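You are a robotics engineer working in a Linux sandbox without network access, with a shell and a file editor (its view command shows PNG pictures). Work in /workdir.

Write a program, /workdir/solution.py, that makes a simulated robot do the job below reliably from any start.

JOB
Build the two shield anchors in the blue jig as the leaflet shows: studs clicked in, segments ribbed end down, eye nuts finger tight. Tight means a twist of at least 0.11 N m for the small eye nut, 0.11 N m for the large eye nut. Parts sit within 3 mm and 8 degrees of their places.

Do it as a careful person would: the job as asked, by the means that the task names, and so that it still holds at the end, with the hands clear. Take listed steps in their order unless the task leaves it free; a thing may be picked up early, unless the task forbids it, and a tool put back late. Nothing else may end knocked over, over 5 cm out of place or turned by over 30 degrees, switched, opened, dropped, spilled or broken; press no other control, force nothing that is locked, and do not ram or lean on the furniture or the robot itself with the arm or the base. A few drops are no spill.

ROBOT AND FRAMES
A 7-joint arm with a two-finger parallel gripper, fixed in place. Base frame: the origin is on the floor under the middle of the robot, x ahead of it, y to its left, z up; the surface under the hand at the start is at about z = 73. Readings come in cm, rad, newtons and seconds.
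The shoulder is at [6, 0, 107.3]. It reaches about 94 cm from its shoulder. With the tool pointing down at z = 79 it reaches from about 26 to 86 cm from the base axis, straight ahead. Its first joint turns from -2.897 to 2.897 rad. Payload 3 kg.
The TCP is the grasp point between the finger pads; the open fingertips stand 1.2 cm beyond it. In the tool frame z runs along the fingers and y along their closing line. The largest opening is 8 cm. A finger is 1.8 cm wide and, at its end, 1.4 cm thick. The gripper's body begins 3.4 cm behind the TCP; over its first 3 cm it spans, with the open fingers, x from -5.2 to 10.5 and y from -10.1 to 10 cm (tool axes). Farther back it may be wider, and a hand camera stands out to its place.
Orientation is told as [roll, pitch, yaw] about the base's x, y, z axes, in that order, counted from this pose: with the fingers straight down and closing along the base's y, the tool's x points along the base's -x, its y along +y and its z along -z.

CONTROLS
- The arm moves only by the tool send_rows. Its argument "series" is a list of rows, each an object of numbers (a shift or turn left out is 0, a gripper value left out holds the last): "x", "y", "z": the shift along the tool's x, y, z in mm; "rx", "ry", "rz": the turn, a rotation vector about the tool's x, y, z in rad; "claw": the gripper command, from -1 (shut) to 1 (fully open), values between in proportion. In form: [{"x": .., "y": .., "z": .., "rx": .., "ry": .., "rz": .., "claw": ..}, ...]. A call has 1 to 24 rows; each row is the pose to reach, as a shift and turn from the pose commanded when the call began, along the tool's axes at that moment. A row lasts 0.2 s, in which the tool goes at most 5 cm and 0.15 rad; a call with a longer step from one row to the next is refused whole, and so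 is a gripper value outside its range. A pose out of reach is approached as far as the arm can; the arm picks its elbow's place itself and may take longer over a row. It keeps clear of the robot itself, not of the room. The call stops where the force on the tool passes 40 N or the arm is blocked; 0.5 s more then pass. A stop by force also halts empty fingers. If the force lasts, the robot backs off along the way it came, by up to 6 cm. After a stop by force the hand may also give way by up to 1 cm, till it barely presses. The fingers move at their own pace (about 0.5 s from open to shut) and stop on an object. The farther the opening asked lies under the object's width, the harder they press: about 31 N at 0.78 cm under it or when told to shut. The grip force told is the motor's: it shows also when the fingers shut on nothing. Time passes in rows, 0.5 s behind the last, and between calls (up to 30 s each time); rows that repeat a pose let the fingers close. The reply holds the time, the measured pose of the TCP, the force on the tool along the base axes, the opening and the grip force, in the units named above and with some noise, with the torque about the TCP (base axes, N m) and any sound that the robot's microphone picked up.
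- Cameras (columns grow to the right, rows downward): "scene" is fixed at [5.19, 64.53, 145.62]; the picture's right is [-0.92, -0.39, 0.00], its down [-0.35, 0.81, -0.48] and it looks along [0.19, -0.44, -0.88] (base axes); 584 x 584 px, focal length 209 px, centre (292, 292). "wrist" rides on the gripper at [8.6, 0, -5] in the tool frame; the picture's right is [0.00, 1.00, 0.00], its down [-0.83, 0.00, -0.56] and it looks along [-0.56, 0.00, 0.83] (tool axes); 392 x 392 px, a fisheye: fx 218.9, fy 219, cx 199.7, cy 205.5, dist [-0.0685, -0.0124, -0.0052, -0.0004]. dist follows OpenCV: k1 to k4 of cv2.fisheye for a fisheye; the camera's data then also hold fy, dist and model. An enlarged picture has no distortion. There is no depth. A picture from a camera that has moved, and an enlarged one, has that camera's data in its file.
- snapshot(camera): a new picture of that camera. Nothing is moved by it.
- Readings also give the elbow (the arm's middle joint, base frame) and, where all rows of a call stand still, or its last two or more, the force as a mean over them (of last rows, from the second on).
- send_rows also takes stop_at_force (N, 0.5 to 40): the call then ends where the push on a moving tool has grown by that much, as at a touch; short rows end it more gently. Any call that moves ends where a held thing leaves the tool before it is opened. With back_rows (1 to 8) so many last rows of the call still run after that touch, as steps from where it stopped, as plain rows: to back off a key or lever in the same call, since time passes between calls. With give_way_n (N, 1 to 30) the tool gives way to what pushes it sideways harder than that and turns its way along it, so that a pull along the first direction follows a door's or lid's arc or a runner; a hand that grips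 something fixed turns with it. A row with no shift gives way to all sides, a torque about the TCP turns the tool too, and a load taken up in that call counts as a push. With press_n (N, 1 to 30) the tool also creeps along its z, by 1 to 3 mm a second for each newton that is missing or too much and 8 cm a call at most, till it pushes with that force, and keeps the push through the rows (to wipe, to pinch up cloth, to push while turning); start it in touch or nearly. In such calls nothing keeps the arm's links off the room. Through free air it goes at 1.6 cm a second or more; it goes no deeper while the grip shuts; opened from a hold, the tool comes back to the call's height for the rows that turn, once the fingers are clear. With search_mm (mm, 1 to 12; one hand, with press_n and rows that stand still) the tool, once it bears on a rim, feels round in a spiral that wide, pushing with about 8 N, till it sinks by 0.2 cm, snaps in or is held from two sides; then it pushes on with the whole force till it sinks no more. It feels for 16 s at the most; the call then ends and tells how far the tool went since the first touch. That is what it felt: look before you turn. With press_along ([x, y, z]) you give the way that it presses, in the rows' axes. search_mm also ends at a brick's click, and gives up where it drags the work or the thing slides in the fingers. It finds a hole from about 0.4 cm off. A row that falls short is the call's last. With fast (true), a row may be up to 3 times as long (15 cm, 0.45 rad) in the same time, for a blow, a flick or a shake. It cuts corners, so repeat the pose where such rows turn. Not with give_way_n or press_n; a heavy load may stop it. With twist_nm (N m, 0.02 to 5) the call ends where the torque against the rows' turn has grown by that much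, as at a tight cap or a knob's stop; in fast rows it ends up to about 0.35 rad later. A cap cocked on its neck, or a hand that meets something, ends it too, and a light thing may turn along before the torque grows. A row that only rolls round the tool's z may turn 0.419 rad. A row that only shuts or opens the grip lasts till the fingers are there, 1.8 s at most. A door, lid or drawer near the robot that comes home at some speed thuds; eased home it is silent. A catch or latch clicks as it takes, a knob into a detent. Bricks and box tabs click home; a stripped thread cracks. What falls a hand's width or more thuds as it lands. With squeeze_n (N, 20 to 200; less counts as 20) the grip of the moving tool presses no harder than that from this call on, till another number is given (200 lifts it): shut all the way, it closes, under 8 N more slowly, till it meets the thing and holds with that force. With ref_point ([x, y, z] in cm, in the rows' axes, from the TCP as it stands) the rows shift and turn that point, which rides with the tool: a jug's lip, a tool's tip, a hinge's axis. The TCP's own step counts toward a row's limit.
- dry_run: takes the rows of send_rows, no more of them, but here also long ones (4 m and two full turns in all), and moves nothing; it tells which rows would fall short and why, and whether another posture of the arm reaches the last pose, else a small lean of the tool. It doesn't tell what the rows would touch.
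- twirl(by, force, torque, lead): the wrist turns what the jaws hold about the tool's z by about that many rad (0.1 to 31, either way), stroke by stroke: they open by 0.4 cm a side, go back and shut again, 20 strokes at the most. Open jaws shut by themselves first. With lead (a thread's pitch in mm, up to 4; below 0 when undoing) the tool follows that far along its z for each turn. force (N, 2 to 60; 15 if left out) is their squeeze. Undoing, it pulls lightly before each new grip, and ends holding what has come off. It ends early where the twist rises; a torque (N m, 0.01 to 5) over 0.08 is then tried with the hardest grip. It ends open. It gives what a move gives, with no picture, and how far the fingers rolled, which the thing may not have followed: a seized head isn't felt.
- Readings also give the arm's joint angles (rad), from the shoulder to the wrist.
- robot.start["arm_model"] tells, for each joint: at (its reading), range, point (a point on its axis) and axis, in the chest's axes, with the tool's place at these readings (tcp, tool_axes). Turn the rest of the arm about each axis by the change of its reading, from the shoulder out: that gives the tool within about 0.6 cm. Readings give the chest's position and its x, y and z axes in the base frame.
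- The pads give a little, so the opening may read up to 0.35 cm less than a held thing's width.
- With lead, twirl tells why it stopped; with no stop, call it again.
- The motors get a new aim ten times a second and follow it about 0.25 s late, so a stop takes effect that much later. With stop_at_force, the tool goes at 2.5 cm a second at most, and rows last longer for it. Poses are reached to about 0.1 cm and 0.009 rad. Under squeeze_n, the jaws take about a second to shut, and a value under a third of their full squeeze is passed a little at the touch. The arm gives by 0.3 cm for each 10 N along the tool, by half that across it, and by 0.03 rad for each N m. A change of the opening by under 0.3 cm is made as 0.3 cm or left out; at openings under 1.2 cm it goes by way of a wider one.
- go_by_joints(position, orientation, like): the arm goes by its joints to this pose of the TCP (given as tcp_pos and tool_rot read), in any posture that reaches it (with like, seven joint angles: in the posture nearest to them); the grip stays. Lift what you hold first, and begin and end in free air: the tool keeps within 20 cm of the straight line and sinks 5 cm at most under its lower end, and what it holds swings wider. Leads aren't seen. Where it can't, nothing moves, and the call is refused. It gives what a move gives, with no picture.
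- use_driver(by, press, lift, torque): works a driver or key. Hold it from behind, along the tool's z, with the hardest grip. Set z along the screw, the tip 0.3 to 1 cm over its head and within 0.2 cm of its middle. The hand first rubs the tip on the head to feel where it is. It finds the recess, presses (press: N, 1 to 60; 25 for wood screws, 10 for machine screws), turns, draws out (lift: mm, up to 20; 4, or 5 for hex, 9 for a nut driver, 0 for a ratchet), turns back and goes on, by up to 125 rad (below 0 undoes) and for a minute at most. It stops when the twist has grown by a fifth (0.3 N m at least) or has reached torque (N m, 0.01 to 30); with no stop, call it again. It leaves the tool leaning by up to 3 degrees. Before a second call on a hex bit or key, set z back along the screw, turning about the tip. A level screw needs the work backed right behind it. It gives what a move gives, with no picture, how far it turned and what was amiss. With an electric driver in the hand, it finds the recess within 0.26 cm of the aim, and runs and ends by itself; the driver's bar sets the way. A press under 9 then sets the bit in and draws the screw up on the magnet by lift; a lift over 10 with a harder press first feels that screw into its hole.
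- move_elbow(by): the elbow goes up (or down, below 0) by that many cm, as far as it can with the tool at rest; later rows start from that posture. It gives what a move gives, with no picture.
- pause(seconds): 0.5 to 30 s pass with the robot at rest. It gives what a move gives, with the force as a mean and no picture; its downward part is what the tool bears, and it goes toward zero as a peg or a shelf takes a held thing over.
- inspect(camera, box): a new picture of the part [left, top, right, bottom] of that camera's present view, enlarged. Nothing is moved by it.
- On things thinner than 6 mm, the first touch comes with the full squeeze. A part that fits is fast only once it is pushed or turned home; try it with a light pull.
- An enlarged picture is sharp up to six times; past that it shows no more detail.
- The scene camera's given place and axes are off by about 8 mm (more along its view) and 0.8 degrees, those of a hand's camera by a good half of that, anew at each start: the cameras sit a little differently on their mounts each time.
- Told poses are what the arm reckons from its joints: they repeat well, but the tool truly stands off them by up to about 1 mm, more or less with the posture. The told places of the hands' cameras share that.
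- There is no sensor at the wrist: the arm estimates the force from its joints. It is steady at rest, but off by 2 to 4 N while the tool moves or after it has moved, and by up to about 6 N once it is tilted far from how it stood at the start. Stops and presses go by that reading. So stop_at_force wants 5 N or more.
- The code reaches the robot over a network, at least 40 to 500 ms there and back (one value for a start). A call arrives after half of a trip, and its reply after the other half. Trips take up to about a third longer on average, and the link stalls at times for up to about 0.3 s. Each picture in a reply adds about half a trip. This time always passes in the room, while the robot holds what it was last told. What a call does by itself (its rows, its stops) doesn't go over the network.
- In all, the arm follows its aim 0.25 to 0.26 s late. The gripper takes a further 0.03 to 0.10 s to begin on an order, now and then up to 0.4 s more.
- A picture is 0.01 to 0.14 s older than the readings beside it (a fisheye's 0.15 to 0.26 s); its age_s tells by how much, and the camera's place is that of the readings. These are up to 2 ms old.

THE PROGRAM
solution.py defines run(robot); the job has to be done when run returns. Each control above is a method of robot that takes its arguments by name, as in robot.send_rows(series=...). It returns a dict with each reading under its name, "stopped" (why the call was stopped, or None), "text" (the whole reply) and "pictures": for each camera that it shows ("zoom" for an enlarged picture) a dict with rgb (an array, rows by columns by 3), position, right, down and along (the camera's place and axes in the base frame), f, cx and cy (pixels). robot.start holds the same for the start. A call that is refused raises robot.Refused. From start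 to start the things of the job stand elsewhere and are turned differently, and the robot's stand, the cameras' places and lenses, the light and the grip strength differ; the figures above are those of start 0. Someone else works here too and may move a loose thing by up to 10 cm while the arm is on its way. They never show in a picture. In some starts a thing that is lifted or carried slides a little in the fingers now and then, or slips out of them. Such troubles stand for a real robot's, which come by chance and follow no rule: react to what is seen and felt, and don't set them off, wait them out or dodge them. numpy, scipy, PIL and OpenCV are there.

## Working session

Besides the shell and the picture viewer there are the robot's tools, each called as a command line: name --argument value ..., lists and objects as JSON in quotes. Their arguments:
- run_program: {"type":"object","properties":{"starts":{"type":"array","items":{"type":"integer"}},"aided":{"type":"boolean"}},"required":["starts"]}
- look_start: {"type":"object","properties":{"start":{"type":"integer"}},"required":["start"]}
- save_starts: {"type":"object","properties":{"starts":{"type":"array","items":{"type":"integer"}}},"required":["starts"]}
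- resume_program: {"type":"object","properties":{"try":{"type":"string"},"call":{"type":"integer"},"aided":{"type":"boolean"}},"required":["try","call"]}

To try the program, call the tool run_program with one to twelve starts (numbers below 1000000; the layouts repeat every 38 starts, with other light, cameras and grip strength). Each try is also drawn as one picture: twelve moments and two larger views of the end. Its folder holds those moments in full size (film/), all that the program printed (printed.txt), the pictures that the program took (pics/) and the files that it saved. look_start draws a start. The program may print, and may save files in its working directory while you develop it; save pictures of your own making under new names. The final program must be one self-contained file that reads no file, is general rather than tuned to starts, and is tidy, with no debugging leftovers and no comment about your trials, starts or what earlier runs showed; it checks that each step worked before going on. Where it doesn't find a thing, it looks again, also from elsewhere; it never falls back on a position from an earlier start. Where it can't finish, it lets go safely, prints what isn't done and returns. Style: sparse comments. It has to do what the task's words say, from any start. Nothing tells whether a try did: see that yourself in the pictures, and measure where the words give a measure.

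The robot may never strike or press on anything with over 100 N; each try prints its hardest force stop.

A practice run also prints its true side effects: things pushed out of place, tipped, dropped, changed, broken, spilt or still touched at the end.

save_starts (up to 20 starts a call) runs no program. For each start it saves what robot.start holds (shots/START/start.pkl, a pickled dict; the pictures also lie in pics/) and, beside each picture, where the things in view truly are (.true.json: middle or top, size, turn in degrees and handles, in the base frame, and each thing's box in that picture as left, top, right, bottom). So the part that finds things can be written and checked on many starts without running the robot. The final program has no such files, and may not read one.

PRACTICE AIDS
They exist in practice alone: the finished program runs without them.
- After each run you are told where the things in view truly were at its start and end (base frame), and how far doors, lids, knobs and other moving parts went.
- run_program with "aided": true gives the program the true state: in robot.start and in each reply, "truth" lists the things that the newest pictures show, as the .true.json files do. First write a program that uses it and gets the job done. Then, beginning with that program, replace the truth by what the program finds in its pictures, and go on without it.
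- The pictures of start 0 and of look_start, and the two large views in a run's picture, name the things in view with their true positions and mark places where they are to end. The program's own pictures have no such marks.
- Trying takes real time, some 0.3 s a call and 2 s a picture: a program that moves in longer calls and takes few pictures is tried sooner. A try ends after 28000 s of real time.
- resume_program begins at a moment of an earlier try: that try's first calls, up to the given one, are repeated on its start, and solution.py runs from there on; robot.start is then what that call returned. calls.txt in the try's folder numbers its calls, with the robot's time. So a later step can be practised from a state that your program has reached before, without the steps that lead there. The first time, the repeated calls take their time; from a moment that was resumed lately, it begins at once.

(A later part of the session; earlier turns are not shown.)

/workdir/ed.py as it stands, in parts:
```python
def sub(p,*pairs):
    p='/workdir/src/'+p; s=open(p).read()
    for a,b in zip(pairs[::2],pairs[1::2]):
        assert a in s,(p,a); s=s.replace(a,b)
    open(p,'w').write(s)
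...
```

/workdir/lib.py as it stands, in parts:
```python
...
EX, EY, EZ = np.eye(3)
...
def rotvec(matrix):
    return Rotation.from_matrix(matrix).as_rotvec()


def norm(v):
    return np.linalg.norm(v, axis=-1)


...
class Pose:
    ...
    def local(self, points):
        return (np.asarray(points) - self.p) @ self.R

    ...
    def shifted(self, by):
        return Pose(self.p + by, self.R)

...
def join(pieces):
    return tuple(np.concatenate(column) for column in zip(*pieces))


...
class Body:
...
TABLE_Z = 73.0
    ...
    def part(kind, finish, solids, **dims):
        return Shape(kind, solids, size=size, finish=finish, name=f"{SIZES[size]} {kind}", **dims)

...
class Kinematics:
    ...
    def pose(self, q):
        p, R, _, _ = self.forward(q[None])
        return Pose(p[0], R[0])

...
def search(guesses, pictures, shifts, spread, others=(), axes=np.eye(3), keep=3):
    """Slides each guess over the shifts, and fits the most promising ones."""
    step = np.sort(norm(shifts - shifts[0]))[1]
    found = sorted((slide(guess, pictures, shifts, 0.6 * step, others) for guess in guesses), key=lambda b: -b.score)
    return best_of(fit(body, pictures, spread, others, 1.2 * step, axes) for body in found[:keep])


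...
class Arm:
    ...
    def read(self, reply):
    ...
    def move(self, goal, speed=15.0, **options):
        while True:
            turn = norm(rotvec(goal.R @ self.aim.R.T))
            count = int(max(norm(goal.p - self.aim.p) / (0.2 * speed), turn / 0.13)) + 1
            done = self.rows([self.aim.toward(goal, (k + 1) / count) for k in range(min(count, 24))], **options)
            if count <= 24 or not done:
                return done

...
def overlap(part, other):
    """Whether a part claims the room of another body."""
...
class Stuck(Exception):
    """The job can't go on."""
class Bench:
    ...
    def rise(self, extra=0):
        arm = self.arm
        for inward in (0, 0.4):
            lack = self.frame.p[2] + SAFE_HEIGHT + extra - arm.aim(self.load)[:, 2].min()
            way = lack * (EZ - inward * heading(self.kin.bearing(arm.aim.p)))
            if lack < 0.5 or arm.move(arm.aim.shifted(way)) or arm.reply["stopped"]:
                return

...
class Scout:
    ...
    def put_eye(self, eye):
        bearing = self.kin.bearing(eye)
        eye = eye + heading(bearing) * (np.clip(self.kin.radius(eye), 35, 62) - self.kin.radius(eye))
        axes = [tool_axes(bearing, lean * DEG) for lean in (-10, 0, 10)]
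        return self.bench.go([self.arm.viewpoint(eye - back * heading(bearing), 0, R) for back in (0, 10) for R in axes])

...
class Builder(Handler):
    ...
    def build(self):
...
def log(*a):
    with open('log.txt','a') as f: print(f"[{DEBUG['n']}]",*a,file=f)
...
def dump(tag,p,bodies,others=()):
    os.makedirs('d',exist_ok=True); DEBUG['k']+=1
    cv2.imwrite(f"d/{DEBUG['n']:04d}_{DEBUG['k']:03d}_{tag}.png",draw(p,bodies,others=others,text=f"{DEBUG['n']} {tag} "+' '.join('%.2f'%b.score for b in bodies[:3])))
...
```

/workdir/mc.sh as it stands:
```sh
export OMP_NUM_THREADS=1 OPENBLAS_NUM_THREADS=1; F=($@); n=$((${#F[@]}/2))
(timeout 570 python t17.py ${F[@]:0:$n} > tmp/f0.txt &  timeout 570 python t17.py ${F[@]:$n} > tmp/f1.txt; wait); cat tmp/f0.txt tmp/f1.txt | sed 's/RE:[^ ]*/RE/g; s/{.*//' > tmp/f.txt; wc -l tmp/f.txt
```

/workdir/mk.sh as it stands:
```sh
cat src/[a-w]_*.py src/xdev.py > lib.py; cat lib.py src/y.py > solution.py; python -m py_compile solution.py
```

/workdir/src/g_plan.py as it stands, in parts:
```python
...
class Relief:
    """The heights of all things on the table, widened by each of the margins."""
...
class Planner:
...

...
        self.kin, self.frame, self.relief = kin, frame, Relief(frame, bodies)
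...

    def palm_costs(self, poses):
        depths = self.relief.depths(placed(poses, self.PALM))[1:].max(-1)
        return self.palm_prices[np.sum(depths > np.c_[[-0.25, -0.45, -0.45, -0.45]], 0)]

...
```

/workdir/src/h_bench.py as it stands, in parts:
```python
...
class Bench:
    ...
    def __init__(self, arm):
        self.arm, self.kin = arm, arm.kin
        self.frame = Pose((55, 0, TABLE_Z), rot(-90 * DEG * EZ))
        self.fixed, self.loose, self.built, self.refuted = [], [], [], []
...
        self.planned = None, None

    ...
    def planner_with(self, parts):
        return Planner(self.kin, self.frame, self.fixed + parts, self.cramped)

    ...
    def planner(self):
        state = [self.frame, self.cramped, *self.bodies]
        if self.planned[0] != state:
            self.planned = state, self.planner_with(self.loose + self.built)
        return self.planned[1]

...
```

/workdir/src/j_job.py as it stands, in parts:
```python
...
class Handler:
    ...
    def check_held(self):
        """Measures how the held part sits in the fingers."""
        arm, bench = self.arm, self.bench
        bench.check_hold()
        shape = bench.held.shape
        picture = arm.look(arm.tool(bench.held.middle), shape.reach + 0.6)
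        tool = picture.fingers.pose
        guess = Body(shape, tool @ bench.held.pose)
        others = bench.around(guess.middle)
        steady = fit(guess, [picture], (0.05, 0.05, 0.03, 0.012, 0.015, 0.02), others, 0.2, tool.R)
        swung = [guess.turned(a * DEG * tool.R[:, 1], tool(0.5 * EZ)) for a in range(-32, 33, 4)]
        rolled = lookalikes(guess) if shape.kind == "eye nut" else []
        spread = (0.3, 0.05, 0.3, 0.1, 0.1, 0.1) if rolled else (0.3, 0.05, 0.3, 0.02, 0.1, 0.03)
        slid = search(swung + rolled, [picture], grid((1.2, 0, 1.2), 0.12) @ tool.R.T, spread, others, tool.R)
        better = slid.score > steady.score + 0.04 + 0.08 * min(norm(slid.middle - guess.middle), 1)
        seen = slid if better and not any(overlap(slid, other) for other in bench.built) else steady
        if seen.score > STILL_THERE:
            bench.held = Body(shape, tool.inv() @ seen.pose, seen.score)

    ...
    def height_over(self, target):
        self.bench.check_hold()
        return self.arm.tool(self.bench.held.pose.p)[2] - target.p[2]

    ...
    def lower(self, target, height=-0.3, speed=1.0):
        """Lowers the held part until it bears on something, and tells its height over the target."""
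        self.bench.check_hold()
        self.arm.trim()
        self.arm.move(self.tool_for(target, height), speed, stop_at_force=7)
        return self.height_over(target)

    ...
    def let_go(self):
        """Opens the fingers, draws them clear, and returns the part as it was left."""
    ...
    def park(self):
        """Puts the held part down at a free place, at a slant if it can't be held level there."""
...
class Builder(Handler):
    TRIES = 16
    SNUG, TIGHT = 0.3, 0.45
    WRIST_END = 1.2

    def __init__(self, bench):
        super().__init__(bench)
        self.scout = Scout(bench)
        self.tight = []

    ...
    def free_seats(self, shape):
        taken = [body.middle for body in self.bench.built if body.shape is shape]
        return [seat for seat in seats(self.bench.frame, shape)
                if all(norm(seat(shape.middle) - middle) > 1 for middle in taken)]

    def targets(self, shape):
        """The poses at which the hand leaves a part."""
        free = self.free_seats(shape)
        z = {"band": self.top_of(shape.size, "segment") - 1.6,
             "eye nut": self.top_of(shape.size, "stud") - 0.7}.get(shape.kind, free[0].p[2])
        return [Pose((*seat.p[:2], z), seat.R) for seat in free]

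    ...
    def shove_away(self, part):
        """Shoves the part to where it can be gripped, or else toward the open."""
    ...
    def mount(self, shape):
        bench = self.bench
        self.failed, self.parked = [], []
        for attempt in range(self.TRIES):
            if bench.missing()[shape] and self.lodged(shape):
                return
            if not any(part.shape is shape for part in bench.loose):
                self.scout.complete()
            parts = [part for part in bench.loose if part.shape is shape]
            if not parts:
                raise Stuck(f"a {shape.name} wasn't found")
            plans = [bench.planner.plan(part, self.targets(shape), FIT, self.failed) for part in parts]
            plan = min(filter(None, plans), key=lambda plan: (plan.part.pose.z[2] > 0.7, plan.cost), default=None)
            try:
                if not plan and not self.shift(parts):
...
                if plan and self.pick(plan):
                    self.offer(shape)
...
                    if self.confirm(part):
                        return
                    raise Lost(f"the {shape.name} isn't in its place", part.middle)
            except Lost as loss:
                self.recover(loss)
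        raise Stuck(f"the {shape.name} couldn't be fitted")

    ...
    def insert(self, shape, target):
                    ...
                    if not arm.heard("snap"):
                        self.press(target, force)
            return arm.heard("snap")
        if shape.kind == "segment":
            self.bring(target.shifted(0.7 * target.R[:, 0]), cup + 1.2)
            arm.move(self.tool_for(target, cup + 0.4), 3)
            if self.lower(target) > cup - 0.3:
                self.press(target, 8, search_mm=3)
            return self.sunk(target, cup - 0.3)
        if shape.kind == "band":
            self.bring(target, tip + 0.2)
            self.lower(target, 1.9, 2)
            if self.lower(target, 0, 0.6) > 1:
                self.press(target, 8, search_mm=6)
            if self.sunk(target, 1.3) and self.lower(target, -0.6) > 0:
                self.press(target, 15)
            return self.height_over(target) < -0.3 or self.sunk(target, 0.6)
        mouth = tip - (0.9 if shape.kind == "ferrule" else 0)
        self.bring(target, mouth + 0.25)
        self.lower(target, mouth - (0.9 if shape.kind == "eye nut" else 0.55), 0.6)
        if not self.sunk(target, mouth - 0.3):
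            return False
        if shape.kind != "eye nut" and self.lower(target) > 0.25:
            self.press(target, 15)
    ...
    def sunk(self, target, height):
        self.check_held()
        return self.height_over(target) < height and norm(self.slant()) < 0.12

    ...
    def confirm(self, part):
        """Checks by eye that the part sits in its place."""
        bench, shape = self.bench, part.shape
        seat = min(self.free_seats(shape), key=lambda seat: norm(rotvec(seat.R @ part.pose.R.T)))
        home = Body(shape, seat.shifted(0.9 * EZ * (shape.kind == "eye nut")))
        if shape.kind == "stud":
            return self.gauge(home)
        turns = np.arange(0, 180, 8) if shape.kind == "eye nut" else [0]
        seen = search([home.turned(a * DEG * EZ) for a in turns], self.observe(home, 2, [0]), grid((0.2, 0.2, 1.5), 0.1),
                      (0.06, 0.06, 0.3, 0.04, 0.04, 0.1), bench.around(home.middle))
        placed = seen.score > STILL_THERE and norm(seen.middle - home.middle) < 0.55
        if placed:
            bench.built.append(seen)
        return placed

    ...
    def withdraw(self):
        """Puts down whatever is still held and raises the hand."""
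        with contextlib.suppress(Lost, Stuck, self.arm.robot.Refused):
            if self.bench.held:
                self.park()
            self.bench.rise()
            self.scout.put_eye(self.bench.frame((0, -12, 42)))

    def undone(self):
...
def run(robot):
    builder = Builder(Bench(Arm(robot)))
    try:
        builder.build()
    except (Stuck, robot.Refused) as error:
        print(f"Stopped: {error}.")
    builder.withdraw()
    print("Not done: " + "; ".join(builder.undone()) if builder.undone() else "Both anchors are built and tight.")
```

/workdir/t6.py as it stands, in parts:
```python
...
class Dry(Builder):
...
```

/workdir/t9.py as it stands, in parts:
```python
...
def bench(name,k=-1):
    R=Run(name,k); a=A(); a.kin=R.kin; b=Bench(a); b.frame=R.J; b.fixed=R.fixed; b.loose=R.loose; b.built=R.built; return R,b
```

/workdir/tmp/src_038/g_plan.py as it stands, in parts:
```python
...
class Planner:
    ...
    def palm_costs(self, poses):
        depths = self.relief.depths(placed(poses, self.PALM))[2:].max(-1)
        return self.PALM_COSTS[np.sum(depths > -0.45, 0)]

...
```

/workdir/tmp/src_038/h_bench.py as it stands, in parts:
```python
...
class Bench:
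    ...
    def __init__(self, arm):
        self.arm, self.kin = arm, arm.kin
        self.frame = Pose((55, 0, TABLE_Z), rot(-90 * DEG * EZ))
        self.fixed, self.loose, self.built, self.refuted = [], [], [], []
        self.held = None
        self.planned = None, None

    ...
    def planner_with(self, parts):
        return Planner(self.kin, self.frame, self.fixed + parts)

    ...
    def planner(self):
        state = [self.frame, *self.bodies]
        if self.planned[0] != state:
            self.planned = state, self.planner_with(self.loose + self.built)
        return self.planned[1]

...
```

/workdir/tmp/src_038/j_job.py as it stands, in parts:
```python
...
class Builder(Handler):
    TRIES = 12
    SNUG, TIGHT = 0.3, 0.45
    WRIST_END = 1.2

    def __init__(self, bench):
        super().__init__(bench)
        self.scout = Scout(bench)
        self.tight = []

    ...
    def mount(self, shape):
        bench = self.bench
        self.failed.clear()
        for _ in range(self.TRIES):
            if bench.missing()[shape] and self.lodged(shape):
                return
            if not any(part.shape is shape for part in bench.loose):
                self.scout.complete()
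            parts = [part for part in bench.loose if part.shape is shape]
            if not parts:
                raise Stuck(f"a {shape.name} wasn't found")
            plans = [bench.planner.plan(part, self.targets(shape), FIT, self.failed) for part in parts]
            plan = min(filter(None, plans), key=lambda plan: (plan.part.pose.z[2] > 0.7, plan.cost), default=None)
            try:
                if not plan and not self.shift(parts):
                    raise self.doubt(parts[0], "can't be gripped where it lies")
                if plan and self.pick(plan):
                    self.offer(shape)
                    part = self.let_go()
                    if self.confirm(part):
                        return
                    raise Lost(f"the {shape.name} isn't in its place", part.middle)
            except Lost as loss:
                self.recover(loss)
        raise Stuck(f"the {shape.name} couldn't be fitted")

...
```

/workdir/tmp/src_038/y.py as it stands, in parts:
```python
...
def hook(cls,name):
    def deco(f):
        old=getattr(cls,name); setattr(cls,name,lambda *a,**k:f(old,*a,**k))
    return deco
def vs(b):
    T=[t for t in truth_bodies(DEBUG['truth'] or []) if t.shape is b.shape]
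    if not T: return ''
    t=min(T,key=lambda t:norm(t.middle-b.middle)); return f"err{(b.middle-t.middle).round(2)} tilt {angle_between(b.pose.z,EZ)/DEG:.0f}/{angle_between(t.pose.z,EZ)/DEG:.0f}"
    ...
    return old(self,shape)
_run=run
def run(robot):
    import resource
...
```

```bash
cd /workdir && cat > tmp/e.py <<'E'
from ed import *
sub('g_plan.py','''    PALM_COSTS = np.array([0.0, 0.4, 1.2, 6.0, np.inf])

    def __init__(self, kin, frame, bodies):
        self.kin, self.frame, self.relief = kin, frame, Relief(frame, bodies)
''','''
    def __init__(self, kin, frame, bodies, cramped):
        self.kin, self.frame, self.relief = kin, frame, Relief(frame, bodies)
        self.palm_prices = np.array([0.0, 0.4, 1.2, 6.0 if cramped else np.inf, np.inf])
''','self.PALM_COSTS[','self.palm_prices[')
sub('h_bench.py','''        self.held = None
        self.planned''','''        self.held, self.cramped = None, False
        self.planned''','self.fixed + parts)','self.fixed + parts, self.cramped)','[self.frame, *self.bodies]','[self.frame, self.cramped, *self.bodies]')
sub('j_job.py','''                    self.shove_away(parts[attempt % len(parts)])
''','''                    if bench.cramped:
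                        self.shove_away(parts[attempt % len(parts)])
                    bench.cramped = True
''','''                    part = self.let_go()
                    if self.confirm''','''                    part, bench.cramped = self.let_go(), False
                    if self.confirm''','TRIES = 12','TRIES = 16')
E
PYTHONPATH=. python tmp/e.py && ./mk.sh; export OMP_NUM_THREADS=1 OPENBLAS_NUM_THREADS=1; (python t6.py $(seq 0 18) > tmp/g0.txt & python t6.py $(seq 19 37) > tmp/g1.txt; wait); cat tmp/g0.txt tmp/g1.txt | sed 's/,,*/,/g' | cut -c1-220 | awk 'NF>2'
```

```text
0 8 RE:sseg1.0[-21.4,11.5,0.,] RE:seye2.0[24.1,-3.6,2.9]
2 6 RE:sseg1.0[23.5,-2.3,0.9] RE:Lseg1.4[25.7,-4.3,0.9]
3 6 RE:sseg1.0[-16.2,10.3,0.,] RE:seye1.3[-24.8,8.3,2.,]
6 7 RE:sseg1.0[26.5,-3.3,0.9] RE:sban3.2[25.5,3.,0.9]
7 7 RE:sseg1.0[-11.2,11.3,0.,] RE:sfer5.3[27.5,-4.,0.9]
8 7 DRAG:Leye4.2[-8. -3.  0.]
9 5 RE:sseg1.0[-29.8,-4.,0.9] RE:Leye2.2[-25.1,-2.1,3.4]
10 7 RE:Leye3.7[-24.,3.5,3.4]
13 6 RE:sseg1.0[,43.5,-11.,0.,] RE:Leye0.4[25.3,-6.,3.4]
16 11 RE:sseg1.0[-7.2,11.3,0.,] !!the small ferrule can't be gripped where it lies [] sh[ -1. -60.]
17 8 RE:sseg1.0[-29.8,-4.,0.9] RE:seye2.1[-26.8,-2.3,2.9] RE:Leye0.8[-26.1,-2.1,3.4]
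18 12 RE:seye2.8[-31.5,-1.,2.9] RE:sseg4.3[,22.8,-11.,0.9] RE:Lseg3.5[21.4,-5.8,0.3] RE:Lseg1.9[23.7,-9.7,0.9] SHOVE0[-3. -3.] !!shoved [] sh[ -2. -64.]
19 9 RE:sseg1.0[28.5,-1.3,0.9] RE:seye3.8[29.2,3.3,2.9]
20 65 RE:sseg1.3[-29.8,-11.,0.9] SHOVE8[-1.  1.] !!shoved [] sh[  7. -64.]
21 4 RE:seye0.4[45.5,9.,2.,]
22 6 RE:sseg1.0[-28.8,-7.,0.9] Lseg6.3 RE:Leye0.4[,25.,-12.5,3.4]
23 6 RE:sseg1.0[20.5,-9.3,0.9] RE:seye1.7[25.5,-5.,2.9]
24 9 DRAG:Leye6.0[-6.  6.  0.] RE:Leye3.5[-31.9,-1.9,3.4]
25 9 RE:sseg1.0[-22.2,-10.7,0.9] SHOVE8[-2.  1.] !!shoved [] sh[-18. -64.]
26 6 RE:Leye1.8[-31.,-3.5,3.4]
27 4 seye3.9
28 5 RE:seye0.8[31.5,6.,2.,]
30 4 seye3.5
31 6 DRAG:Leye5.1[-8.  3.  0.]
32 5 RE:sban5.3[24.5,-4.,0.9] RE:sseg1.0[-27.8,-9.,0.9]
33 8 RE:sseg1.0[-30.8,-7.,0.,] RE:seye3.1[-21.8,-7.3,2.,]
34 4 RE:sseg1.0[-6.2,11.3,0.,]
35 5 RE:sseg1.5[-28.8,-2.,0.9] RE:Leye0.4[-25.1,0.9,3.4]
36 8 RE:sseg1.0[-29.8,-11.,0.9] RE:seye3.1[-27.8,-1.3,2.9]
37 8 RE:sseg1.0[11.5,12.7,0.,] RE:Lseg1.2[20.3,-5.7,0.9]
```

```bash
cd /workdir && cat > t19.py <<'E'
from t9 import *
for name in sys.argv[1:]:
    R,b=bench(name,0); B=Dry(b); B.out=[]; t=time.time()
    B.scout.find_furniture=B.scout.find_jig=B.scout.complete=lambda:0; B.recover=lambda e:e.args[0]=='shoved' or (_ for _ in ()).throw(Stuck(e.args[0]))
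    try: B.build()
    except Stuck as e: B.out.append(f"!!{e}")
    print(name,round(time.time()-t),' '.join(B.out),flush=True)
E
export OMP_NUM_THREADS=1; python t19.py 038_start54 038_start94 038_start58 035_start63 035_start56 | sed 's/,,*/,/g'; grep -B3 -A2 "sunk False" runs/038_start{12,14,94}/log.txt | grep -E "held|sunk|lower|press" | cut -c14-150 | head -70
```

```text
038_start54 9 RE:sfer1.4[-28.5,-5.,0.8] RE:sseg1.0[-10.2,10.3,-0.,] RE:seye3.2[,24.5,-11.,2.9] RE:Leye0.8[,25.,-11.5,3.4]
038_start94 14 RE:Lseg4.2[,24.6,-14.1,2.7] RE:sseg4.2[-28.8,-0.7,0.9] RE:Lseg1.8[-30.4,-0.9,0.9] RE:Lseg2.7[-33.7,1.1,0.3] RE:Lseg2.0[-36.7,-16.3,-0.,] RE:Lseg2.4[-34.3,-15.7,0.,] RE:seye3.7[-31.5,-2.,3.,]
038_start58 85 RE:sseg1.3[-29.8,-11.,0.9] SHOVE8[-2.  1.] RE:seye3.7[23.8,-9.3,3.,]
035_start63 9 RE:sfer6.3[,4.3,-10.4,1.8] RE:seye2.1[-27.5,-1.,2.8]
035_start56 14 RE:sseg4.4[-28.8,-0.7,0.7] RE:Lseg5.2[22.4,-6.8,2.6] RE:Lseg1.9[-22.6,-1.1,0.7] RE:Lseg2.7[-33.7,1.1,0.1] RE:Lseg1.3[,0.3,-16.3,0.,] RE:seye4.0[-31.5,-2.,2.8]
t12/log.txt-[254]   held w2.22 0.65 (wide 0.65) [-0.    0.   -0.01] [-0. -0. -0.] err[-0.   -0.07  0.05] tilt 0/0
t12/log.txt-[258]   lower 0.00 from [ 0.02 -0.02  2.31] to [-0.06  0.01] [ 0. -0. -2.] stopped in row 14: the force on the tool changed b
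t12/log.txt-[259]   held w2.22 0.58 (wide 0.58) [-2.58 -0.   -0.74] [  1. -17.  -1.] err[-2.57  0.65  0.77] tilt 18/1
t12/log.txt:[259]   sunk False -0.99 [0.27 0.14 0.  ]
t12/log.txt-[262]   held w2.22 0.66 (wide 0.66) [2.59 0.02 0.7 ] [-1. 17.  1.] err[-0.04 -0.03  0.08] tilt 17/18
t12/log.txt-[264]   held w2.22 0.56 (wide 0.55) [0.04 0.   0.01] [-0.  1. -0.] err[ 0.   -0.    0.01] tilt 1/1
t14/log.txt-[460]   held w2.74 0.73 (wide 0.75) [ 0.01 -0.   -0.02] [ 0. -0. -0.] err[-0.02 -0.16  0.01] tilt 1/1
t14/log.txt-[464]   lower 1.25 from [ 0.06 -0.02  2.33] to [0.01 0.04] [1. 2. 0.] stopped in row 10: the force on the tool changed b ['he
t14/log.txt-[465]   held w2.74 0.53 (wide 0.53) [-3.45  0.07 -0.19] [  1. -31.   0.] err[2.34 2.41 0.28] tilt 31/1
t14/log.txt:[465]   sunk False -0.17 [-0.02 -0.51 -0.  ]
t14/log.txt-[468]   held w2.74 0.67 (wide 0.67) [ 3.5  -0.07  0.14] [-1. 30.  0.] err[-0.05 -0.12  0.16] tilt 30/30
t14/log.txt-[470]   held w2.74 0.68 (wide 0.70) [-0.02 -0.    0.01] [-0. -0. -0.] err[-0.1  -0.1   0.13] tilt 0/0
t14/log.txt-[472]   held w2.74 0.76 (wide 0.76) [ 0. -0. -0.] [ 0. -0. -0.] err[-0.06 -0.16  0.12] tilt 0/0
t14/log.txt-[476]   lower 0.11 from [-0.03 -0.04  2.26] to [0.02 0.08] [1. 1. 1.] stopped in row 13: the force on the tool changed b ['he
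t14/log.txt-[477]   held w2.74 0.45 (wide 0.45) [-0.88 -0.01 -0.91] [  0. -24.  -1.] err[0.64 0.56 1.04] tilt 24/3
t14/log.txt:[477]   sunk False -0.74 [ 0.  -0.4 -0. ]
t14/log.txt-[480]   held w2.74 0.67 (wide 0.67) [1.   0.03 0.93] [-0. 26.  1.] err[-0.1  -0.14  0.15] tilt 26/25
t14/log.txt-[482]   held w2.74 0.66 (wide 0.67) [-0.03  0.    0.01] [-0. -0.  0.] err[-0.08 -0.11  0.08] tilt 0/1
t14/log.txt-[488]   lower 2.11 from [-0.06  0.04  2.28] to [-0.06  0.06] [2. 2. 0.] stopped in row 4: the force on the tool changed by ['
t14/log.txt-[489]   press 0.12 from [-0.06  0.06  2.11] to [ 0.08 -0.02] [1. 0. 1.] stopped in row 5: it sank and bears again, or is h ['
t14/log.txt-[490]   held w2.73 0.47 (wide 0.47) [-1.16  0.01 -0.57] [  1. -20.  -0.] err[0.83 0.77 0.67] tilt 20/3
t14/log.txt:[490]   sunk False -1.07 [-0.   -0.34 -0.  ]
t14/log.txt-[493]   held w2.73 0.69 (wide 0.69) [1.26 0.02 0.58] [-1. 23.  1.] err[-0.05 -0.11  0.1 ] tilt 23/22
t14/log.txt-[495]   held w2.73 0.67 (wide 0.70) [-0.02 -0.    0.01] [0. 0. 0.] err[-0.09 -0.11  0.01] tilt 0/0
t14/log.txt-[497]   held w2.73 0.70 (wide 0.70) [-0.03 -0.   -0.02] [ 0. -1. -0.] err[-0.11 -0.14  0.04] tilt 1/0
t14/log.txt-[501]   lower 0.11 from [-0.03 -0.01  2.34] to [-0.01  0.03] [1. 0. 1.] stopped in row 14: the force on the tool changed b ['
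t14/log.txt-[502]   held w2.73 0.43 (wide 0.43) [-1.61  0.01 -0.79] [  1. -27.  -1.] err[1.14 1.17 0.96] tilt 27/3
t14/log.txt:[502]   sunk False -0.73 [ 0.01 -0.46 -0.  ]
t14/log.txt-[505]   held w2.73 0.63 (wide 0.63) [1.76 0.   0.79] [-1. 30.  1.] err[-0.13 -0.08  0.14] tilt 30/30
t14/log.txt-[507]   held w2.73 0.67 (wide 0.69) [-0.02 -0.    0.01] [-0. -0.  0.] err[-0.13 -0.1   0.09] tilt 0/0
t14/log.txt-[596]   lower 1.67 from [0.05 0.   1.85] to [0.05 0.06] [1. 0. 2.] stopped in row 6: the force on the tool changed by ['heard
t14/log.txt-[597]   press 1.56 from [0.05 0.06 1.67] to [-0.3   0.57] [0. 1. 8.]  ['heard: thud']
t14/log.txt-[598]   held w3.70 0.59 (wide 0.61) [-0.04  0.01 -0.03] [ 0.  1. -0.] err[ 0.02 -0.07  0.  ] tilt 1/1
t14/log.txt:[598]   sunk False 0.29 [-0.01  0.01  0.  ]
t14/log.txt-[599]   held w3.70 0.58 (wide 0.61) [ 0.02 -0.   -0.03] [-0.  1. -0.] err[ 0.02 -0.08  0.03] tilt 2/1
t14/log.txt:[599]   sunk False 1.01 [-0.01  0.03  0.  ]
t14/log.txt-[602]   held w3.68 0.67 (wide 0.67) [ 0.03 -0.01  0.22] [ 0.  1. -0.] err[-0.01 -0.14  0.06] tilt 1/1
t14/log.txt-[604]   held w3.68 0.67 (wide 0.67) [ 0. -0. -0.] [ 0.  0. -0.] err[-0.03 -0.16  0.01] tilt 0/0
t14/log.txt-[718]   held w4.48 0.79 (wide 0.79) [ 0.01 -0.   -0.01] [0. 0. 0.] err[ 0.05 -0.    0.06] tilt 0/1
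t14/log.txt-[721]   lower 1.75 from [0.01 0.09 2.26] to [-0.02  0.04] [1. 0. 1.] stopped in row 8: the force on the tool changed by ['hea
t14/log.txt-[722]   held w4.48 0.76 (wide 0.77) [-0.02  0.    0.01] [-0.  0. -0.] err[-0.03  0.02 -0.02] tilt 0/1
t14/log.txt:[722]   sunk False 0.15 [-0.    0.01  0.  ]
t14/log.txt-[725]   held w4.48 0.79 (wide 0.80) [ 0.01  0.   -0.01] [ 0.  0. -0.] err[ 0.06 -0.   -0.02] tilt 0/1
t14/log.txt-[727]   held w4.48 0.78 (wide 0.78) [ 0. -0. -0.] [ 0. -0. -0.] err[0.01 0.02 0.01] tilt 0/1
t14/log.txt-[730]   lower 1.78 from [0.02 0.01 2.15] to [-0.01 -0.03] [ 0. -0.  2.] stopped in row 7: the force on the tool changed by ['
t14/log.txt-[731]   held w4.48 0.76 (wide 0.77) [-0.01  0.    0.  ] [-0.  0. -0.] err[ 0.03 -0.06  0.02] tilt 0/1
t14/log.txt:[731]   sunk False 0.18 [-0.  0.  0.]
t14/log.txt-[734]   held w4.48 0.78 (wide 0.79) [ 0. -0. -0.] [-0.  0. -0.] err[ 0.01 -0.02 -0.02] tilt 0/1
t14/log.txt-[736]   held w4.48 0.80 (wide 0.80) [ 0. -0. -0.] [ 0.  0. -0.] err[-0.02  0.    0.01] tilt 0/1
t94/log.txt-[460]   held w2.21 0.69 (wide 0.70) [-0.  0. -0.] [-0. -0.  0.] err[-0.13 -0.02 -0.11] tilt 0/0
t94/log.txt-[464]   lower 1.18 from [ 0.01 -0.05  2.32] to [0.02 0.08] [ 1. -1.  1.] stopped in row 10: the force on the tool changed b [
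t94/log.txt-[465]   held w2.21 0.57 (wide 0.57) [-3.16  0.04  0.02] [  1. -30.  -2.] err[ 2.12  2.29 -0.09] tilt 29/1
t94/log.txt:[465]   sunk False -0.48 [-0.01 -0.49 -0.  ]
t94/log.txt-[468]   held w2.21 0.68 (wide 0.68) [ 3.05 -0.03  0.01] [-1. 28.  1.] err[-0.07 -0.03 -0.07] tilt 28/28
t94/log.txt-[470]   held w2.21 0.67 (wide 0.67) [ 0.03 -0.01  0.01] [0. 1. 0.] err[-0.11  0.01 -0.11] tilt 1/0
```

```bash
cd /workdir && cat > tmp/q.py <<'E'
import glob,re,collections
rows=collections.defaultdict(list)
for f in sorted(glob.glob('runs/03[58]*/log.txt')):
    L=open(f).read().splitlines(); kind=None
    for i,l in enumerate(L):
        m=re.search(r'pick (\w+) (\w+)',l)
        if m: kind=m[2]
        if ' sunk ' in l:
            h=L[i-1]; m=re.search(r'held w\S+ (\S+) \(wide (\S+)\).*tilt (\d+)/(\d+)',h)
            if m: rows[kind].append((float(m[1]),float(m[2]),int(m[3]),int(m[4]),'True' in l,f[5:-8],l.split()[0],float(l.split()[3])))
for k,r in rows.items():
    print(k,len(r),'unseen',sum(x[0]==0 for x in r),'False',sum(not x[4] for x in r),'true tilt>6:',[x for x in r if x[3]>6 and x[3]<170],'\n   false tilt',[x[:4] for x in r if x[2]>6 and x[3]<=6])
import numpy as np
print(np.histogram([x[0] for x in rows['segment']],[0,.1,.45,.5,.55,.6,.65,.7,1])[0])
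E
python tmp/q.py
```

```text
segment 164 unseen 7 False 25 true tilt>6: [] 
   false tilt [(0.54, 0.54, 8, 1), (0.53, 0.53, 28, 1), (0.52, 0.52, 26, 1), (0.43, 0.43, 14, 0), (0.66, 0.66, 29, 2), (0.65, 0.65, 29, 1), (0.54, 0.54, 8, 0), (0.45, 0.45, 14, 1), (0.67, 0.67, 27, 2), (0.42, 0.42, 12, 3), (0.62, 0.62, 19, 1), (0.47, 0.47, 30, 1), (0.52, 0.52, 33, 1), (0.65, 0.65, 23, 1), (0.5, 0.5, 27, 1), (0.5, 0.5, 23, 1), (0.51, 0.51, 31, 1), (0.58, 0.58, 20, 0), (0.61, 0.61, 26, 1), (0.58, 0.58, 18, 1), (0.53, 0.53, 31, 1), (0.45, 0.45, 24, 3), (0.47, 0.47, 20, 3), (0.43, 0.43, 27, 3), (0.57, 0.57, 29, 1)]
band 113 unseen 6 False 43 true tilt>6: [(0.55, 0.55, 32, 28, False, '035_start13', '[562]', -0.52), (0.57, 0.57, 32, 28, False, '035_start13', '[563]', 0.18), (0.66, 0.66, 9, 12, False, '035_start23', '[455]', -1.09), (0.67, 0.67, 10, 12, False, '035_start23', '[456]', -0.4), (0.6, 0.6, 17, 17, False, '035_start23', '[498]', -0.04), (0.58, 0.61, 17, 17, False, '035_start23', '[499]', 0.67), (0.61, 0.61, 6, 8, True, '035_start28', '[508]', -1.92), (0.57, 0.57, 17, 16, False, '035_start3', '[553]', -0.94), (0.6, 0.59, 17, 16, False, '035_start3', '[554]', -0.25), (0.66, 0.66, 28, 27, False, '035_start32', '[517]', 0.07), (0.66, 0.66, 28, 27, False, '035_start32', '[518]', 0.76), (0.7, 0.7, 26, 27, False, '035_start32', '[528]', -0.22), (0.67, 0.68, 26, 27, False, '035_start32', '[529]', 0.48), (0.62, 0.62, 17, 24, False, '035_start32', '[540]', 0.0), (0.63, 0.63, 22, 24, False, '035_start32', '[541]', 0.45), (0.66, 0.66, 11, 13, False, '035_start32', '[634]', -0.1), (0.64, 0.63, 11, 13, False, '035_start32', '[635]', 0.61), (0.72, 0.72, 27, 28, False, '035_start45', '[635]', -0.16), (0.7, 0.72, 27, 28, False, '035_start45', '[636]', 0.55), (0.57, 0.57, 27, 27, False, '035_start45',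 '[646]', -0.41), (0.58, 0.58, 27, 27, False, '035_start45', '[647]', 0.28), (0.56, 0.56, 15, 18, False, '035_start45', '[660]', -1.1), (0.58, 0.56, 15, 18, False, '035_start45', '[661]', -0.4), (0.61, 0.61, 24, 24, False, '038_start11', '[440]', 0.05), (0.62, 0.63, 23, 24, False, '038_start11', '[441]', 0.76), (0.62, 0.62, 14, 14, False, '038_start15', '[465]', 0.03), (0.61, 0.61, 14, 14, False, '038_start15', '[466]', 0.73), (0.0, 0.68, 1, 24, True, '038_start17', '[490]', -0.3), (0.0, 0.62, 0, 23, True, '038_start17', '[493]', -0.1), (0.55, 0.66, 3, 7, True, '038_start58', '[498]', -2.59), (0.66, 0.66, 10, 9, False, '038_start58', '[528]', 0.19), (0.64, 0.65, 10, 9, False, '038_start58', '[529]', 0.89), (0.0, 0.68, 1, 28, True, '038_start6', '[504]', -0.54), (0.0, 0.74, 0, 29, False, '038_start6', '[507]', 0.1), (0.62, 0.62, 18, 17, False, '038_start9', '[461]', 0.13), (0.63, 0.64, 18, 17, False, '038_start9', '[462]', 0.83), (0.0, 0.64, 2, 28, True, '038_start9', '[503]', -0.56), (0.0, 0.63, 1, 28, True, '038_start9', '[506]', -0.03), (0.53, 0.62, 2, 8, True, '038_start94', '[715]', -2.57), (0.49, 0.65, 3, 9, True, '038_start94', '[745]', -2.25)] 
   false tilt [(0.7, 0.7, 9, 6), (0.69, 0.7, 9, 6), (0.67, 0.67, 8, 6), (0.66, 0.66, 8, 6), (0.64, 0.64, 9, 6), (0.65, 0.65, 9, 6), (0.65, 0.65, 7, 4)]
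ferrule 43 unseen 0 False 0 true tilt>6: [] 
   false tilt []
washer 49 unseen 0 False 7 true tilt>6: [] 
   false tilt []
eye 75 unseen 18 False 33 true tilt>6: [(0.0, 0.35, 0, 16, False, '035_start10', '[744]', 0.73), (0.0, 0.36, 0, 16, False, '035_start10', '[753]', 0.73), (0.0, 0.37, 0, 17, False, '035_start10', '[762]', 0.73), (0.0, 0.38, 0, 16, False, '035_start10', '[771]', 0.71), (0.0, 0.38, 1, 16, False, '035_start10', '[780]', 0.76), (0.0, 0.38, 0, 16, False, '035_start10', '[789]', 0.71), (0.43, 0.43, 0, 14, False, '035_start10', '[825]', 0.71), (0.44, 0.44, 1, 13, False, '035_start10', '[834]', 0.73), (0.45, 0.46, 1, 13, False, '035_start10', '[843]', 0.71), (0.44, 0.44, 0, 14, False, '035_start10', '[852]', 0.72), (0.44, 0.44, 0, 14, False, '035_start10', '[861]', 0.73), (0.44, 0.45, 1, 15, False, '035_start10', '[870]', 0.73), (0.0, 0.39, 0, 15, False, '035_start10', '[906]', 0.73), (0.0, 0.36, 0, 15, False, '035_start10', '[915]', 0.79), (0.0, 0.37, 0, 15, False, '035_start10', '[924]', 0.72), (0.0, 0.36, 0, 15, False, '035_start10', '[933]', 0.73), (0.0, 0.39, 0, 15, False, '035_start10', '[942]', 0.78), (0.0, 0.4, 0, 15, False, '035_start10', '[951]', 0.71), (0.41, 0.43, 0, 12, False, '035_start10', '[987]', 0.64), (0.41, 0.41, 0, 13, False, '035_start10', '[996]', 0.64), (0.41, 0.41, 0, 14, False, '035_start10', '[1005]', 0.68), (0.42, 0.41, 1, 15, False, '035_start10', '[1014]', 0.68), (0.43, 0.43, 0, 15, False, '035_start10', '[1023]', 0.73), (0.43, 0.39, 0, 16, False, '035_start10', '[1032]', 0.71), (0.0, 0.38, 0, 14, False, '035_start10', '[1068]', 0.67), (0.0, 0.37, 0, 14, False, '035_start10', '[1077]', 0.67), (0.0, 0.38, 0, 14, False, '035_start10', '[1086]', 0.66), (0.0, 0.4, 0, 14, False, '035_start10', '[1095]', 0.64), (0.0, 0.39, 0, 14, False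, '035_start10', '[1104]', 0.66), (0.0, 0.38, 0, 14, False, '035_start10', '[1113]', 0.64), (0.43, 0.42, 1, 11, False, '035_start10', '[1149]', 0.62), (0.45, 0.44, 1, 9, False, '035_start10', '[1158]', 0.56)] 
   false tilt []
[ 7 13 22 24 12 31 35 20]
```

```bash
cd /workdir && grep -h -B8 "confirm False" runs/038_start19/log.txt | cut -c1-150; grep -h -A3 "confirm False" runs/038_start19/log.txt | cut -c1-150; echo; for f in runs/03[58]*/log.txt; do grep -h -B14 -A0 "confirm" $f | awk '/pick/{k=$3" "$4" "$5} /confirm/{if(k~/eye/)print k,$3,$4,$0}' | sed 's/\[[0-9]*\] *confirm//' | awk '{print $1,$4,$5,$(NF-7),$(NF-6),$(NF-5)}' ; done | head -0; grep -h -B1 " nut 0" runs/03[58]*/log.txt | grep confirm | cut -c1-100 | awk '{$1="";print}' | sort -k5 | head -50
```

```text
[643]   review 0.61 0.61 [-0.06 -0.07  0.01] err[-0.1   0.02  0.06] tilt 106/106
[647]   review 0.58 0.61 [ 0.02 -0.01  0.  ] err[-0.07  0.01  0.06] tilt 106/106
[652]   held w5.72 0.59 (wide 0.60) [0.01 0.   0.04] [ 0. -0. -0.] err[-0.05  0.04 -0.01] tilt 107/106
[656]   held w5.72 0.59 (wide 0.59) [-0.    0.01  0.01] [0. 0. 1.] err[ 0.05 -0.03 -0.01] tilt 1/1
[658]   held w5.72 0.59 (wide 0.59) [0.   0.01 0.  ] [-0. -0. -0.] err[ 0.06 -0.04 -0.03] tilt 0/1
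[661]   lower 0.14 from [-0.02  0.04  0.93] to [ 0.05 -0.05] [-3.  0.  1.] stopped in row 10: the force on the tool changed b ['heard: snap']
[662]   held w5.72 0.62 (wide 0.61) [-0.    0.01 -0.01] [ 0. -1.  0.] err[ 0.   -0.08  0.  ] tilt 1/0
[662]   sunk True -0.26 [ 0.01 -0.01  0.  ]
[668]   confirm False 0.72 [-6.53  0.1  11.24] err[ 0.03  0.07 -0.32] tilt 1/0
[668]   confirm False 0.72 [-6.53  0.1  11.24] err[ 0.03  0.07 -0.32] tilt 1/0
[668] RECOVER the small eye nut isn't in its place
[725] collect: missing ['small eye nut'] cpu 101 settles 63 wrong [] []
[730]   lodged small eye nut 0.74 [-0.01  0.03  0.58] err[-0.01  0.02 -0.09] tilt 1/0

 confirm True 0.68 [-6.5 -0. 11.58] err[ 0.06 0.02 -0.09] tilt 0/0
 confirm True 0.72 [-6.44 -0.01 11.57] err[ 0.04 0.01 -0.08] tilt 0/0
 confirm True 0.69 [-6.49 -0.01 11.57] err[-0.01 -0.09 -0.13] tilt 0/0
 confirm True 0.63 [-6.5 -0.01 11.59] err[-0.07 0.05 -0.09] tilt 0/0
 confirm True 0.75 [-6.52 -0.01 11.68] err[-0.04 0.02 0.03] tilt 1/0
 confirm True 0.72 [-6.53 -0.02 11.53] err[ 0.06 0.06 -0.13] tilt 0/0
 confirm True 0.71 [-6.54 -0.05 11.59] err[-0.02 -0.03 -0.03] tilt 0/0
 confirm True 0.75 [-6.51 0. 11.6 ] err[-0.03 0.08 -0.1 ] tilt 0/0
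 confirm True 0.73 [-6.49 0.01 11.55] err[ 0.07 0.05 -0.01] tilt 0/0
 confirm True 0.67 [-6.5 0.01 11.57] err[-0.03 0.03 -0.18] tilt 0/0
 confirm True 0.71 [-6.48 0.02 11.52] err[ 0. -0.01 -0.15] tilt 0/0
 confirm True 0.73 [-6.51 0.03 11.48] err[ 0.01 -0.02 -0.17] tilt 0/0
 confirm True 0.67 [-6.45 0.04 11.43] err[ 0.06 -0.04 -0.13] tilt 0/0
 confirm True 0.65 [-6.5 0.09 11.42] err[ 0.07 0.06 -0.25] tilt 0/0
 confirm True 0.77 [-6.54 0.09 11.45] err[ 0.01 0.08 -0.24] tilt 1/0
 confirm True 0.76 [-6.49 0.11 11.42] err[-0.04 0.09 -0.21] tilt 0/0
 confirm True 0.70 [-6.52 0.11 11.45] err[ 0.05 0.07 -0.26] tilt 0/0
 confirm True 0.75 [-6.48 0.13 11.38] err[ 0.07 0.03 -0.19] tilt 1/0
 confirm True 0.77 [-6.5 0.13 11.53] err[ 0.07 0.05 -0.14] tilt 1/0
 confirm True 0.69 [-6.53 0.14 11.34] err[ 0.15 0.16 -0.16] tilt 1/0
 confirm True 0.70 [-6.38 0.14 11.37] err[ 0.19 0.01 -0.32] tilt 0/0
 confirm True 0.67 [ 6.46 0.01 12.99] err[ 0.07 -0.01 -0.06] tilt 0/0
 confirm True 0.72 [ 6.48 -0.05 13.05] err[-0. -0.09 0.03] tilt 1/0
 confirm True 0.75 [ 6.48 0.02 12.99] err[ 0.02 0.06 -0.08] tilt 0/0
 confirm True 0.75 [ 6.48 0.05 12.96] err[ 0.07 0.13 -0.09] tilt 0/0
 confirm True 0.70 [ 6.49 -0.04 13.01] err[ 0.04 -0.03 -0.04] tilt 0/0
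 confirm True 0.71 [ 6.49 0.01 12.97] err[-0.06 0.09 -0.11] tilt 0/0
 confirm True 0.76 [ 6.49 0.05 12.93] err[ 0.01 0. -0.13] tilt 0/0
 confirm True 0.72 [ 6.5 -0.02 12.98] err[ 0.01 -0.08 -0.01] tilt 0/0
 confirm True 0.72 [ 6.5 0. 13. ] err[ 0.06 -0.09 -0.08] tilt 0/0
 confirm True 0.71 [ 6.5 0.01 12.92] err[-0.04 0.04 -0.22] tilt 0/0
 confirm True 0.74 [ 6.5 0.01 12.93] err[-0. 0. -0.16] tilt 0/0
 confirm True 0.72 [ 6.5 0.09 12.95] err[ 0.1 0.07 -0.12] tilt 0/0
 confirm True 0.73 [ 6.51 -0.03 12.95] err[ 0.01 0.07 -0.08] tilt 0/0
 confirm True 0.73 [ 6.51 0.01 12.9 ] err[-0.01 -0.02 -0.14] tilt 0/0
 confirm True 0.78 [ 6.51 0.03 12.96] err[ 0.09 0.07 -0.08] tilt 0/0
 confirm True 0.80 [ 6.51 0.05 12.89] err[-0.09 0.06 -0.23] tilt 0/0
 confirm True 0.75 [ 6.51 0.09 13.05] err[ 0.13 0.08 -0.11] tilt 0/0
 confirm True 0.70 [ 6.52 0.01 13.01] err[0.06 0.07 0.02] tilt 0/0
 confirm True 0.68 [ 6.52 0.08 12.93] err[ 0.08 0.07 -0.13] tilt 0/0
 confirm True 0.77 [ 6.54 0.12 13. ] err[ 0.01 0.04 -0.19] tilt 1/0
 confirm True 0.76 [ 6.56 0.02 12.95] err[ 0.03 -0.05 -0.1 ] tilt 0/0
```

```bash
cd /workdir && cat > tmp/e.py <<'E'
from ed import *
sub('j_job.py','''        seen = slid if better and not any(overlap(slid, other) for other in bench.built) else steady
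''','''        mistaken = shape.kind == "segment" and any(overlap(slid, other) for other in bench.built)
        seen = slid if better and not mistaken else steady
''','''            return self.sunk(target, cup - 0.3)
''','''            return self.height_over(target) < cup - 0.3
''','''            if self.sunk(target, 1.3) and self.lower(target, -0.6) > 0:
''','''            if not self.sunk(target, 1.3):
                return False
            if self.lower(target, -0.6) > 0:
''','''        seat = min(self.free_seats(shape), key=lambda seat: norm(rotvec(seat.R @ part.pose.R.T)))
        home = Body(shape, seat.shifted(0.9 * EZ * (shape.kind == "eye nut")))
''','''        places = self.targets(shape) if shape.kind == "eye nut" else self.free_seats(shape)
        home = Body(shape, min(places, key=lambda place: norm(rotvec(place.R @ part.pose.R.T))))
''','''        with contextlib.suppress(Lost, Stuck, self.arm.robot.Refused):
            if self.bench.held:
                self.park()
            self.bench.rise()
            self.scout.put_eye(self.bench.frame((0, -12, 42)))
''','''        arm, bench = self.arm, self.bench
        with contextlib.suppress(Lost, Stuck, arm.robot.Refused):
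            if bench.held:
                self.park()
        with contextlib.suppress(Stuck, arm.robot.Refused):
            if bench.held:
                arm.move(arm.aim.shifted((TABLE_Z - arm.aim.p[2]) * EZ), stop_at_force=7)
                bench.loose.append(self.let_go())
            bench.rise()
            self.scout.put_eye(bench.frame((0, -12, 42)))
''','''    except (Stuck, robot.Refused) as error:
''','''    except Exception as error:
''')
s=open('src/j_job.py').read()
s=''.join(l for l in s.splitlines(True) if 'log(' not in l); open('src/j_job.py','w').write(s)
s=open('src/y.py').read()
s=s.replace("_run=run\n",'''@hook(Builder,'build')
def _(old,self):
    try: old(self)
    except Exception:
        import traceback; log('EXC',traceback.format_exc()[-1500:]); raise
@hook(Builder,'lodged')
def _(old,self,shape):
    global search
    s0=search
    def s1(g,pics,*a,**k):
        b=s0(g,pics,*a,**k); log('  lodged',shape.name,'%.2f'%b.score,self.bench.frame.local(b.pose.p).round(2),vs(b)); dump('lodged',pics[-1],[b]); return b
    search=s1
    try: return old(self,shape)
    finally: search=s0
@hook(Builder,'gauge')
def _(old,self,stud):
    r=old(self,stud); log('  gauge',r,self.bench.built[-1].pose.p-stud.pose.p if r else ''); return r
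@hook(Handler,'shove')
def _(old,self,part,shift,st,op): log('  SHOVE',part.shape.name,self.bench.frame.local(part.middle).round(1),(self.bench.frame.R.T@shift).round(1),op,'cost %.1f'%st.cost); return old(self,part,shift,st,op)
_run=run
''')
open('src/y.py','w').write(s)
E
PYTHONPATH=. python tmp/e.py && ./mk.sh; sed -n '/if shape.kind == "band":/,/mouth = tip/p' src/j_job.py; cat odd.sh sumlog.py
```

```text
        if shape.kind == "band":
            self.bring(target, tip + 0.2)
            self.lower(target, 1.9, 2)
            if self.lower(target, 0, 0.6) > 1:
                self.press(target, 8, search_mm=6)
            if not self.sunk(target, 1.3):
                return False
            if self.lower(target, -0.6) > 0:
                self.press(target, 15)
            return self.height_over(target) < -0.3 or self.sunk(target, 0.6)
        mouth = tip - (0.9 if shape.kind == "ferrule" else 0)
python sumlog.py "$@" | cut -c1-${W:-330} | grep -v -E "^[0-9]* [sl]... c[0-9.]* l[0-9]* r[0-9]* r[0-9]* r[0-9]* h[0-9]* (SETDOWN )?h[0-9]* h[0-9]* [-LPhST0-9. ]*(CT[0-9]*[ ts0-9.]*)?$" | grep -v "^ <missing \[\] \[\]>$"
import sys,re,glob
for r in sys.argv[1:]:
    print('==',r); out=''
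    for l in open(f'runs/{r}/log.txt'):
        n,l=l.rstrip().split('] ',1); l=l.strip(); w=l.split()
        if w[0]=='pick': m=re.match(r'pick (\w)\w+ (\w{3}).*?\[(.*?)\] cost (\S+) open (\S+) low (\d) lean (\d+)',l); out+=f"\n{n[1:]} {m[1]}{m[2]} c{m[4]} l{m[7]}"
        elif w[0]=='review': out+=' r'+w[1].lstrip('0.')
        elif w[0]=='held': out+=' h'+w[2][2:]+('!' if re.search(r'\] \[.*?(\d\d|[4-9])\..*?\]',l.split('err')[0]) else '')
        elif w[0] in('lower','press'): out+=f' {w[0][0].upper()}{w[1]}'
        elif w[0]=='confirm': out+=f' C{w[1][0]}{w[2][2:]}'
        elif w[0]=='roll': out+=f' t{w[1]}'+('s' if 'stopped' in l else '')
        elif w[0]=='sunk': out+=f' S{w[1][0]}{w[2]}'
        elif w[0] in('nut','fixed','gauge'): pass
        elif w[0]=='collect:': out+=' <'+l[9:].split(' cpu')[0]+l.split('wrong')[1][:150]+'>'
        else: out+=' '+l[:80]
    print(out)
```

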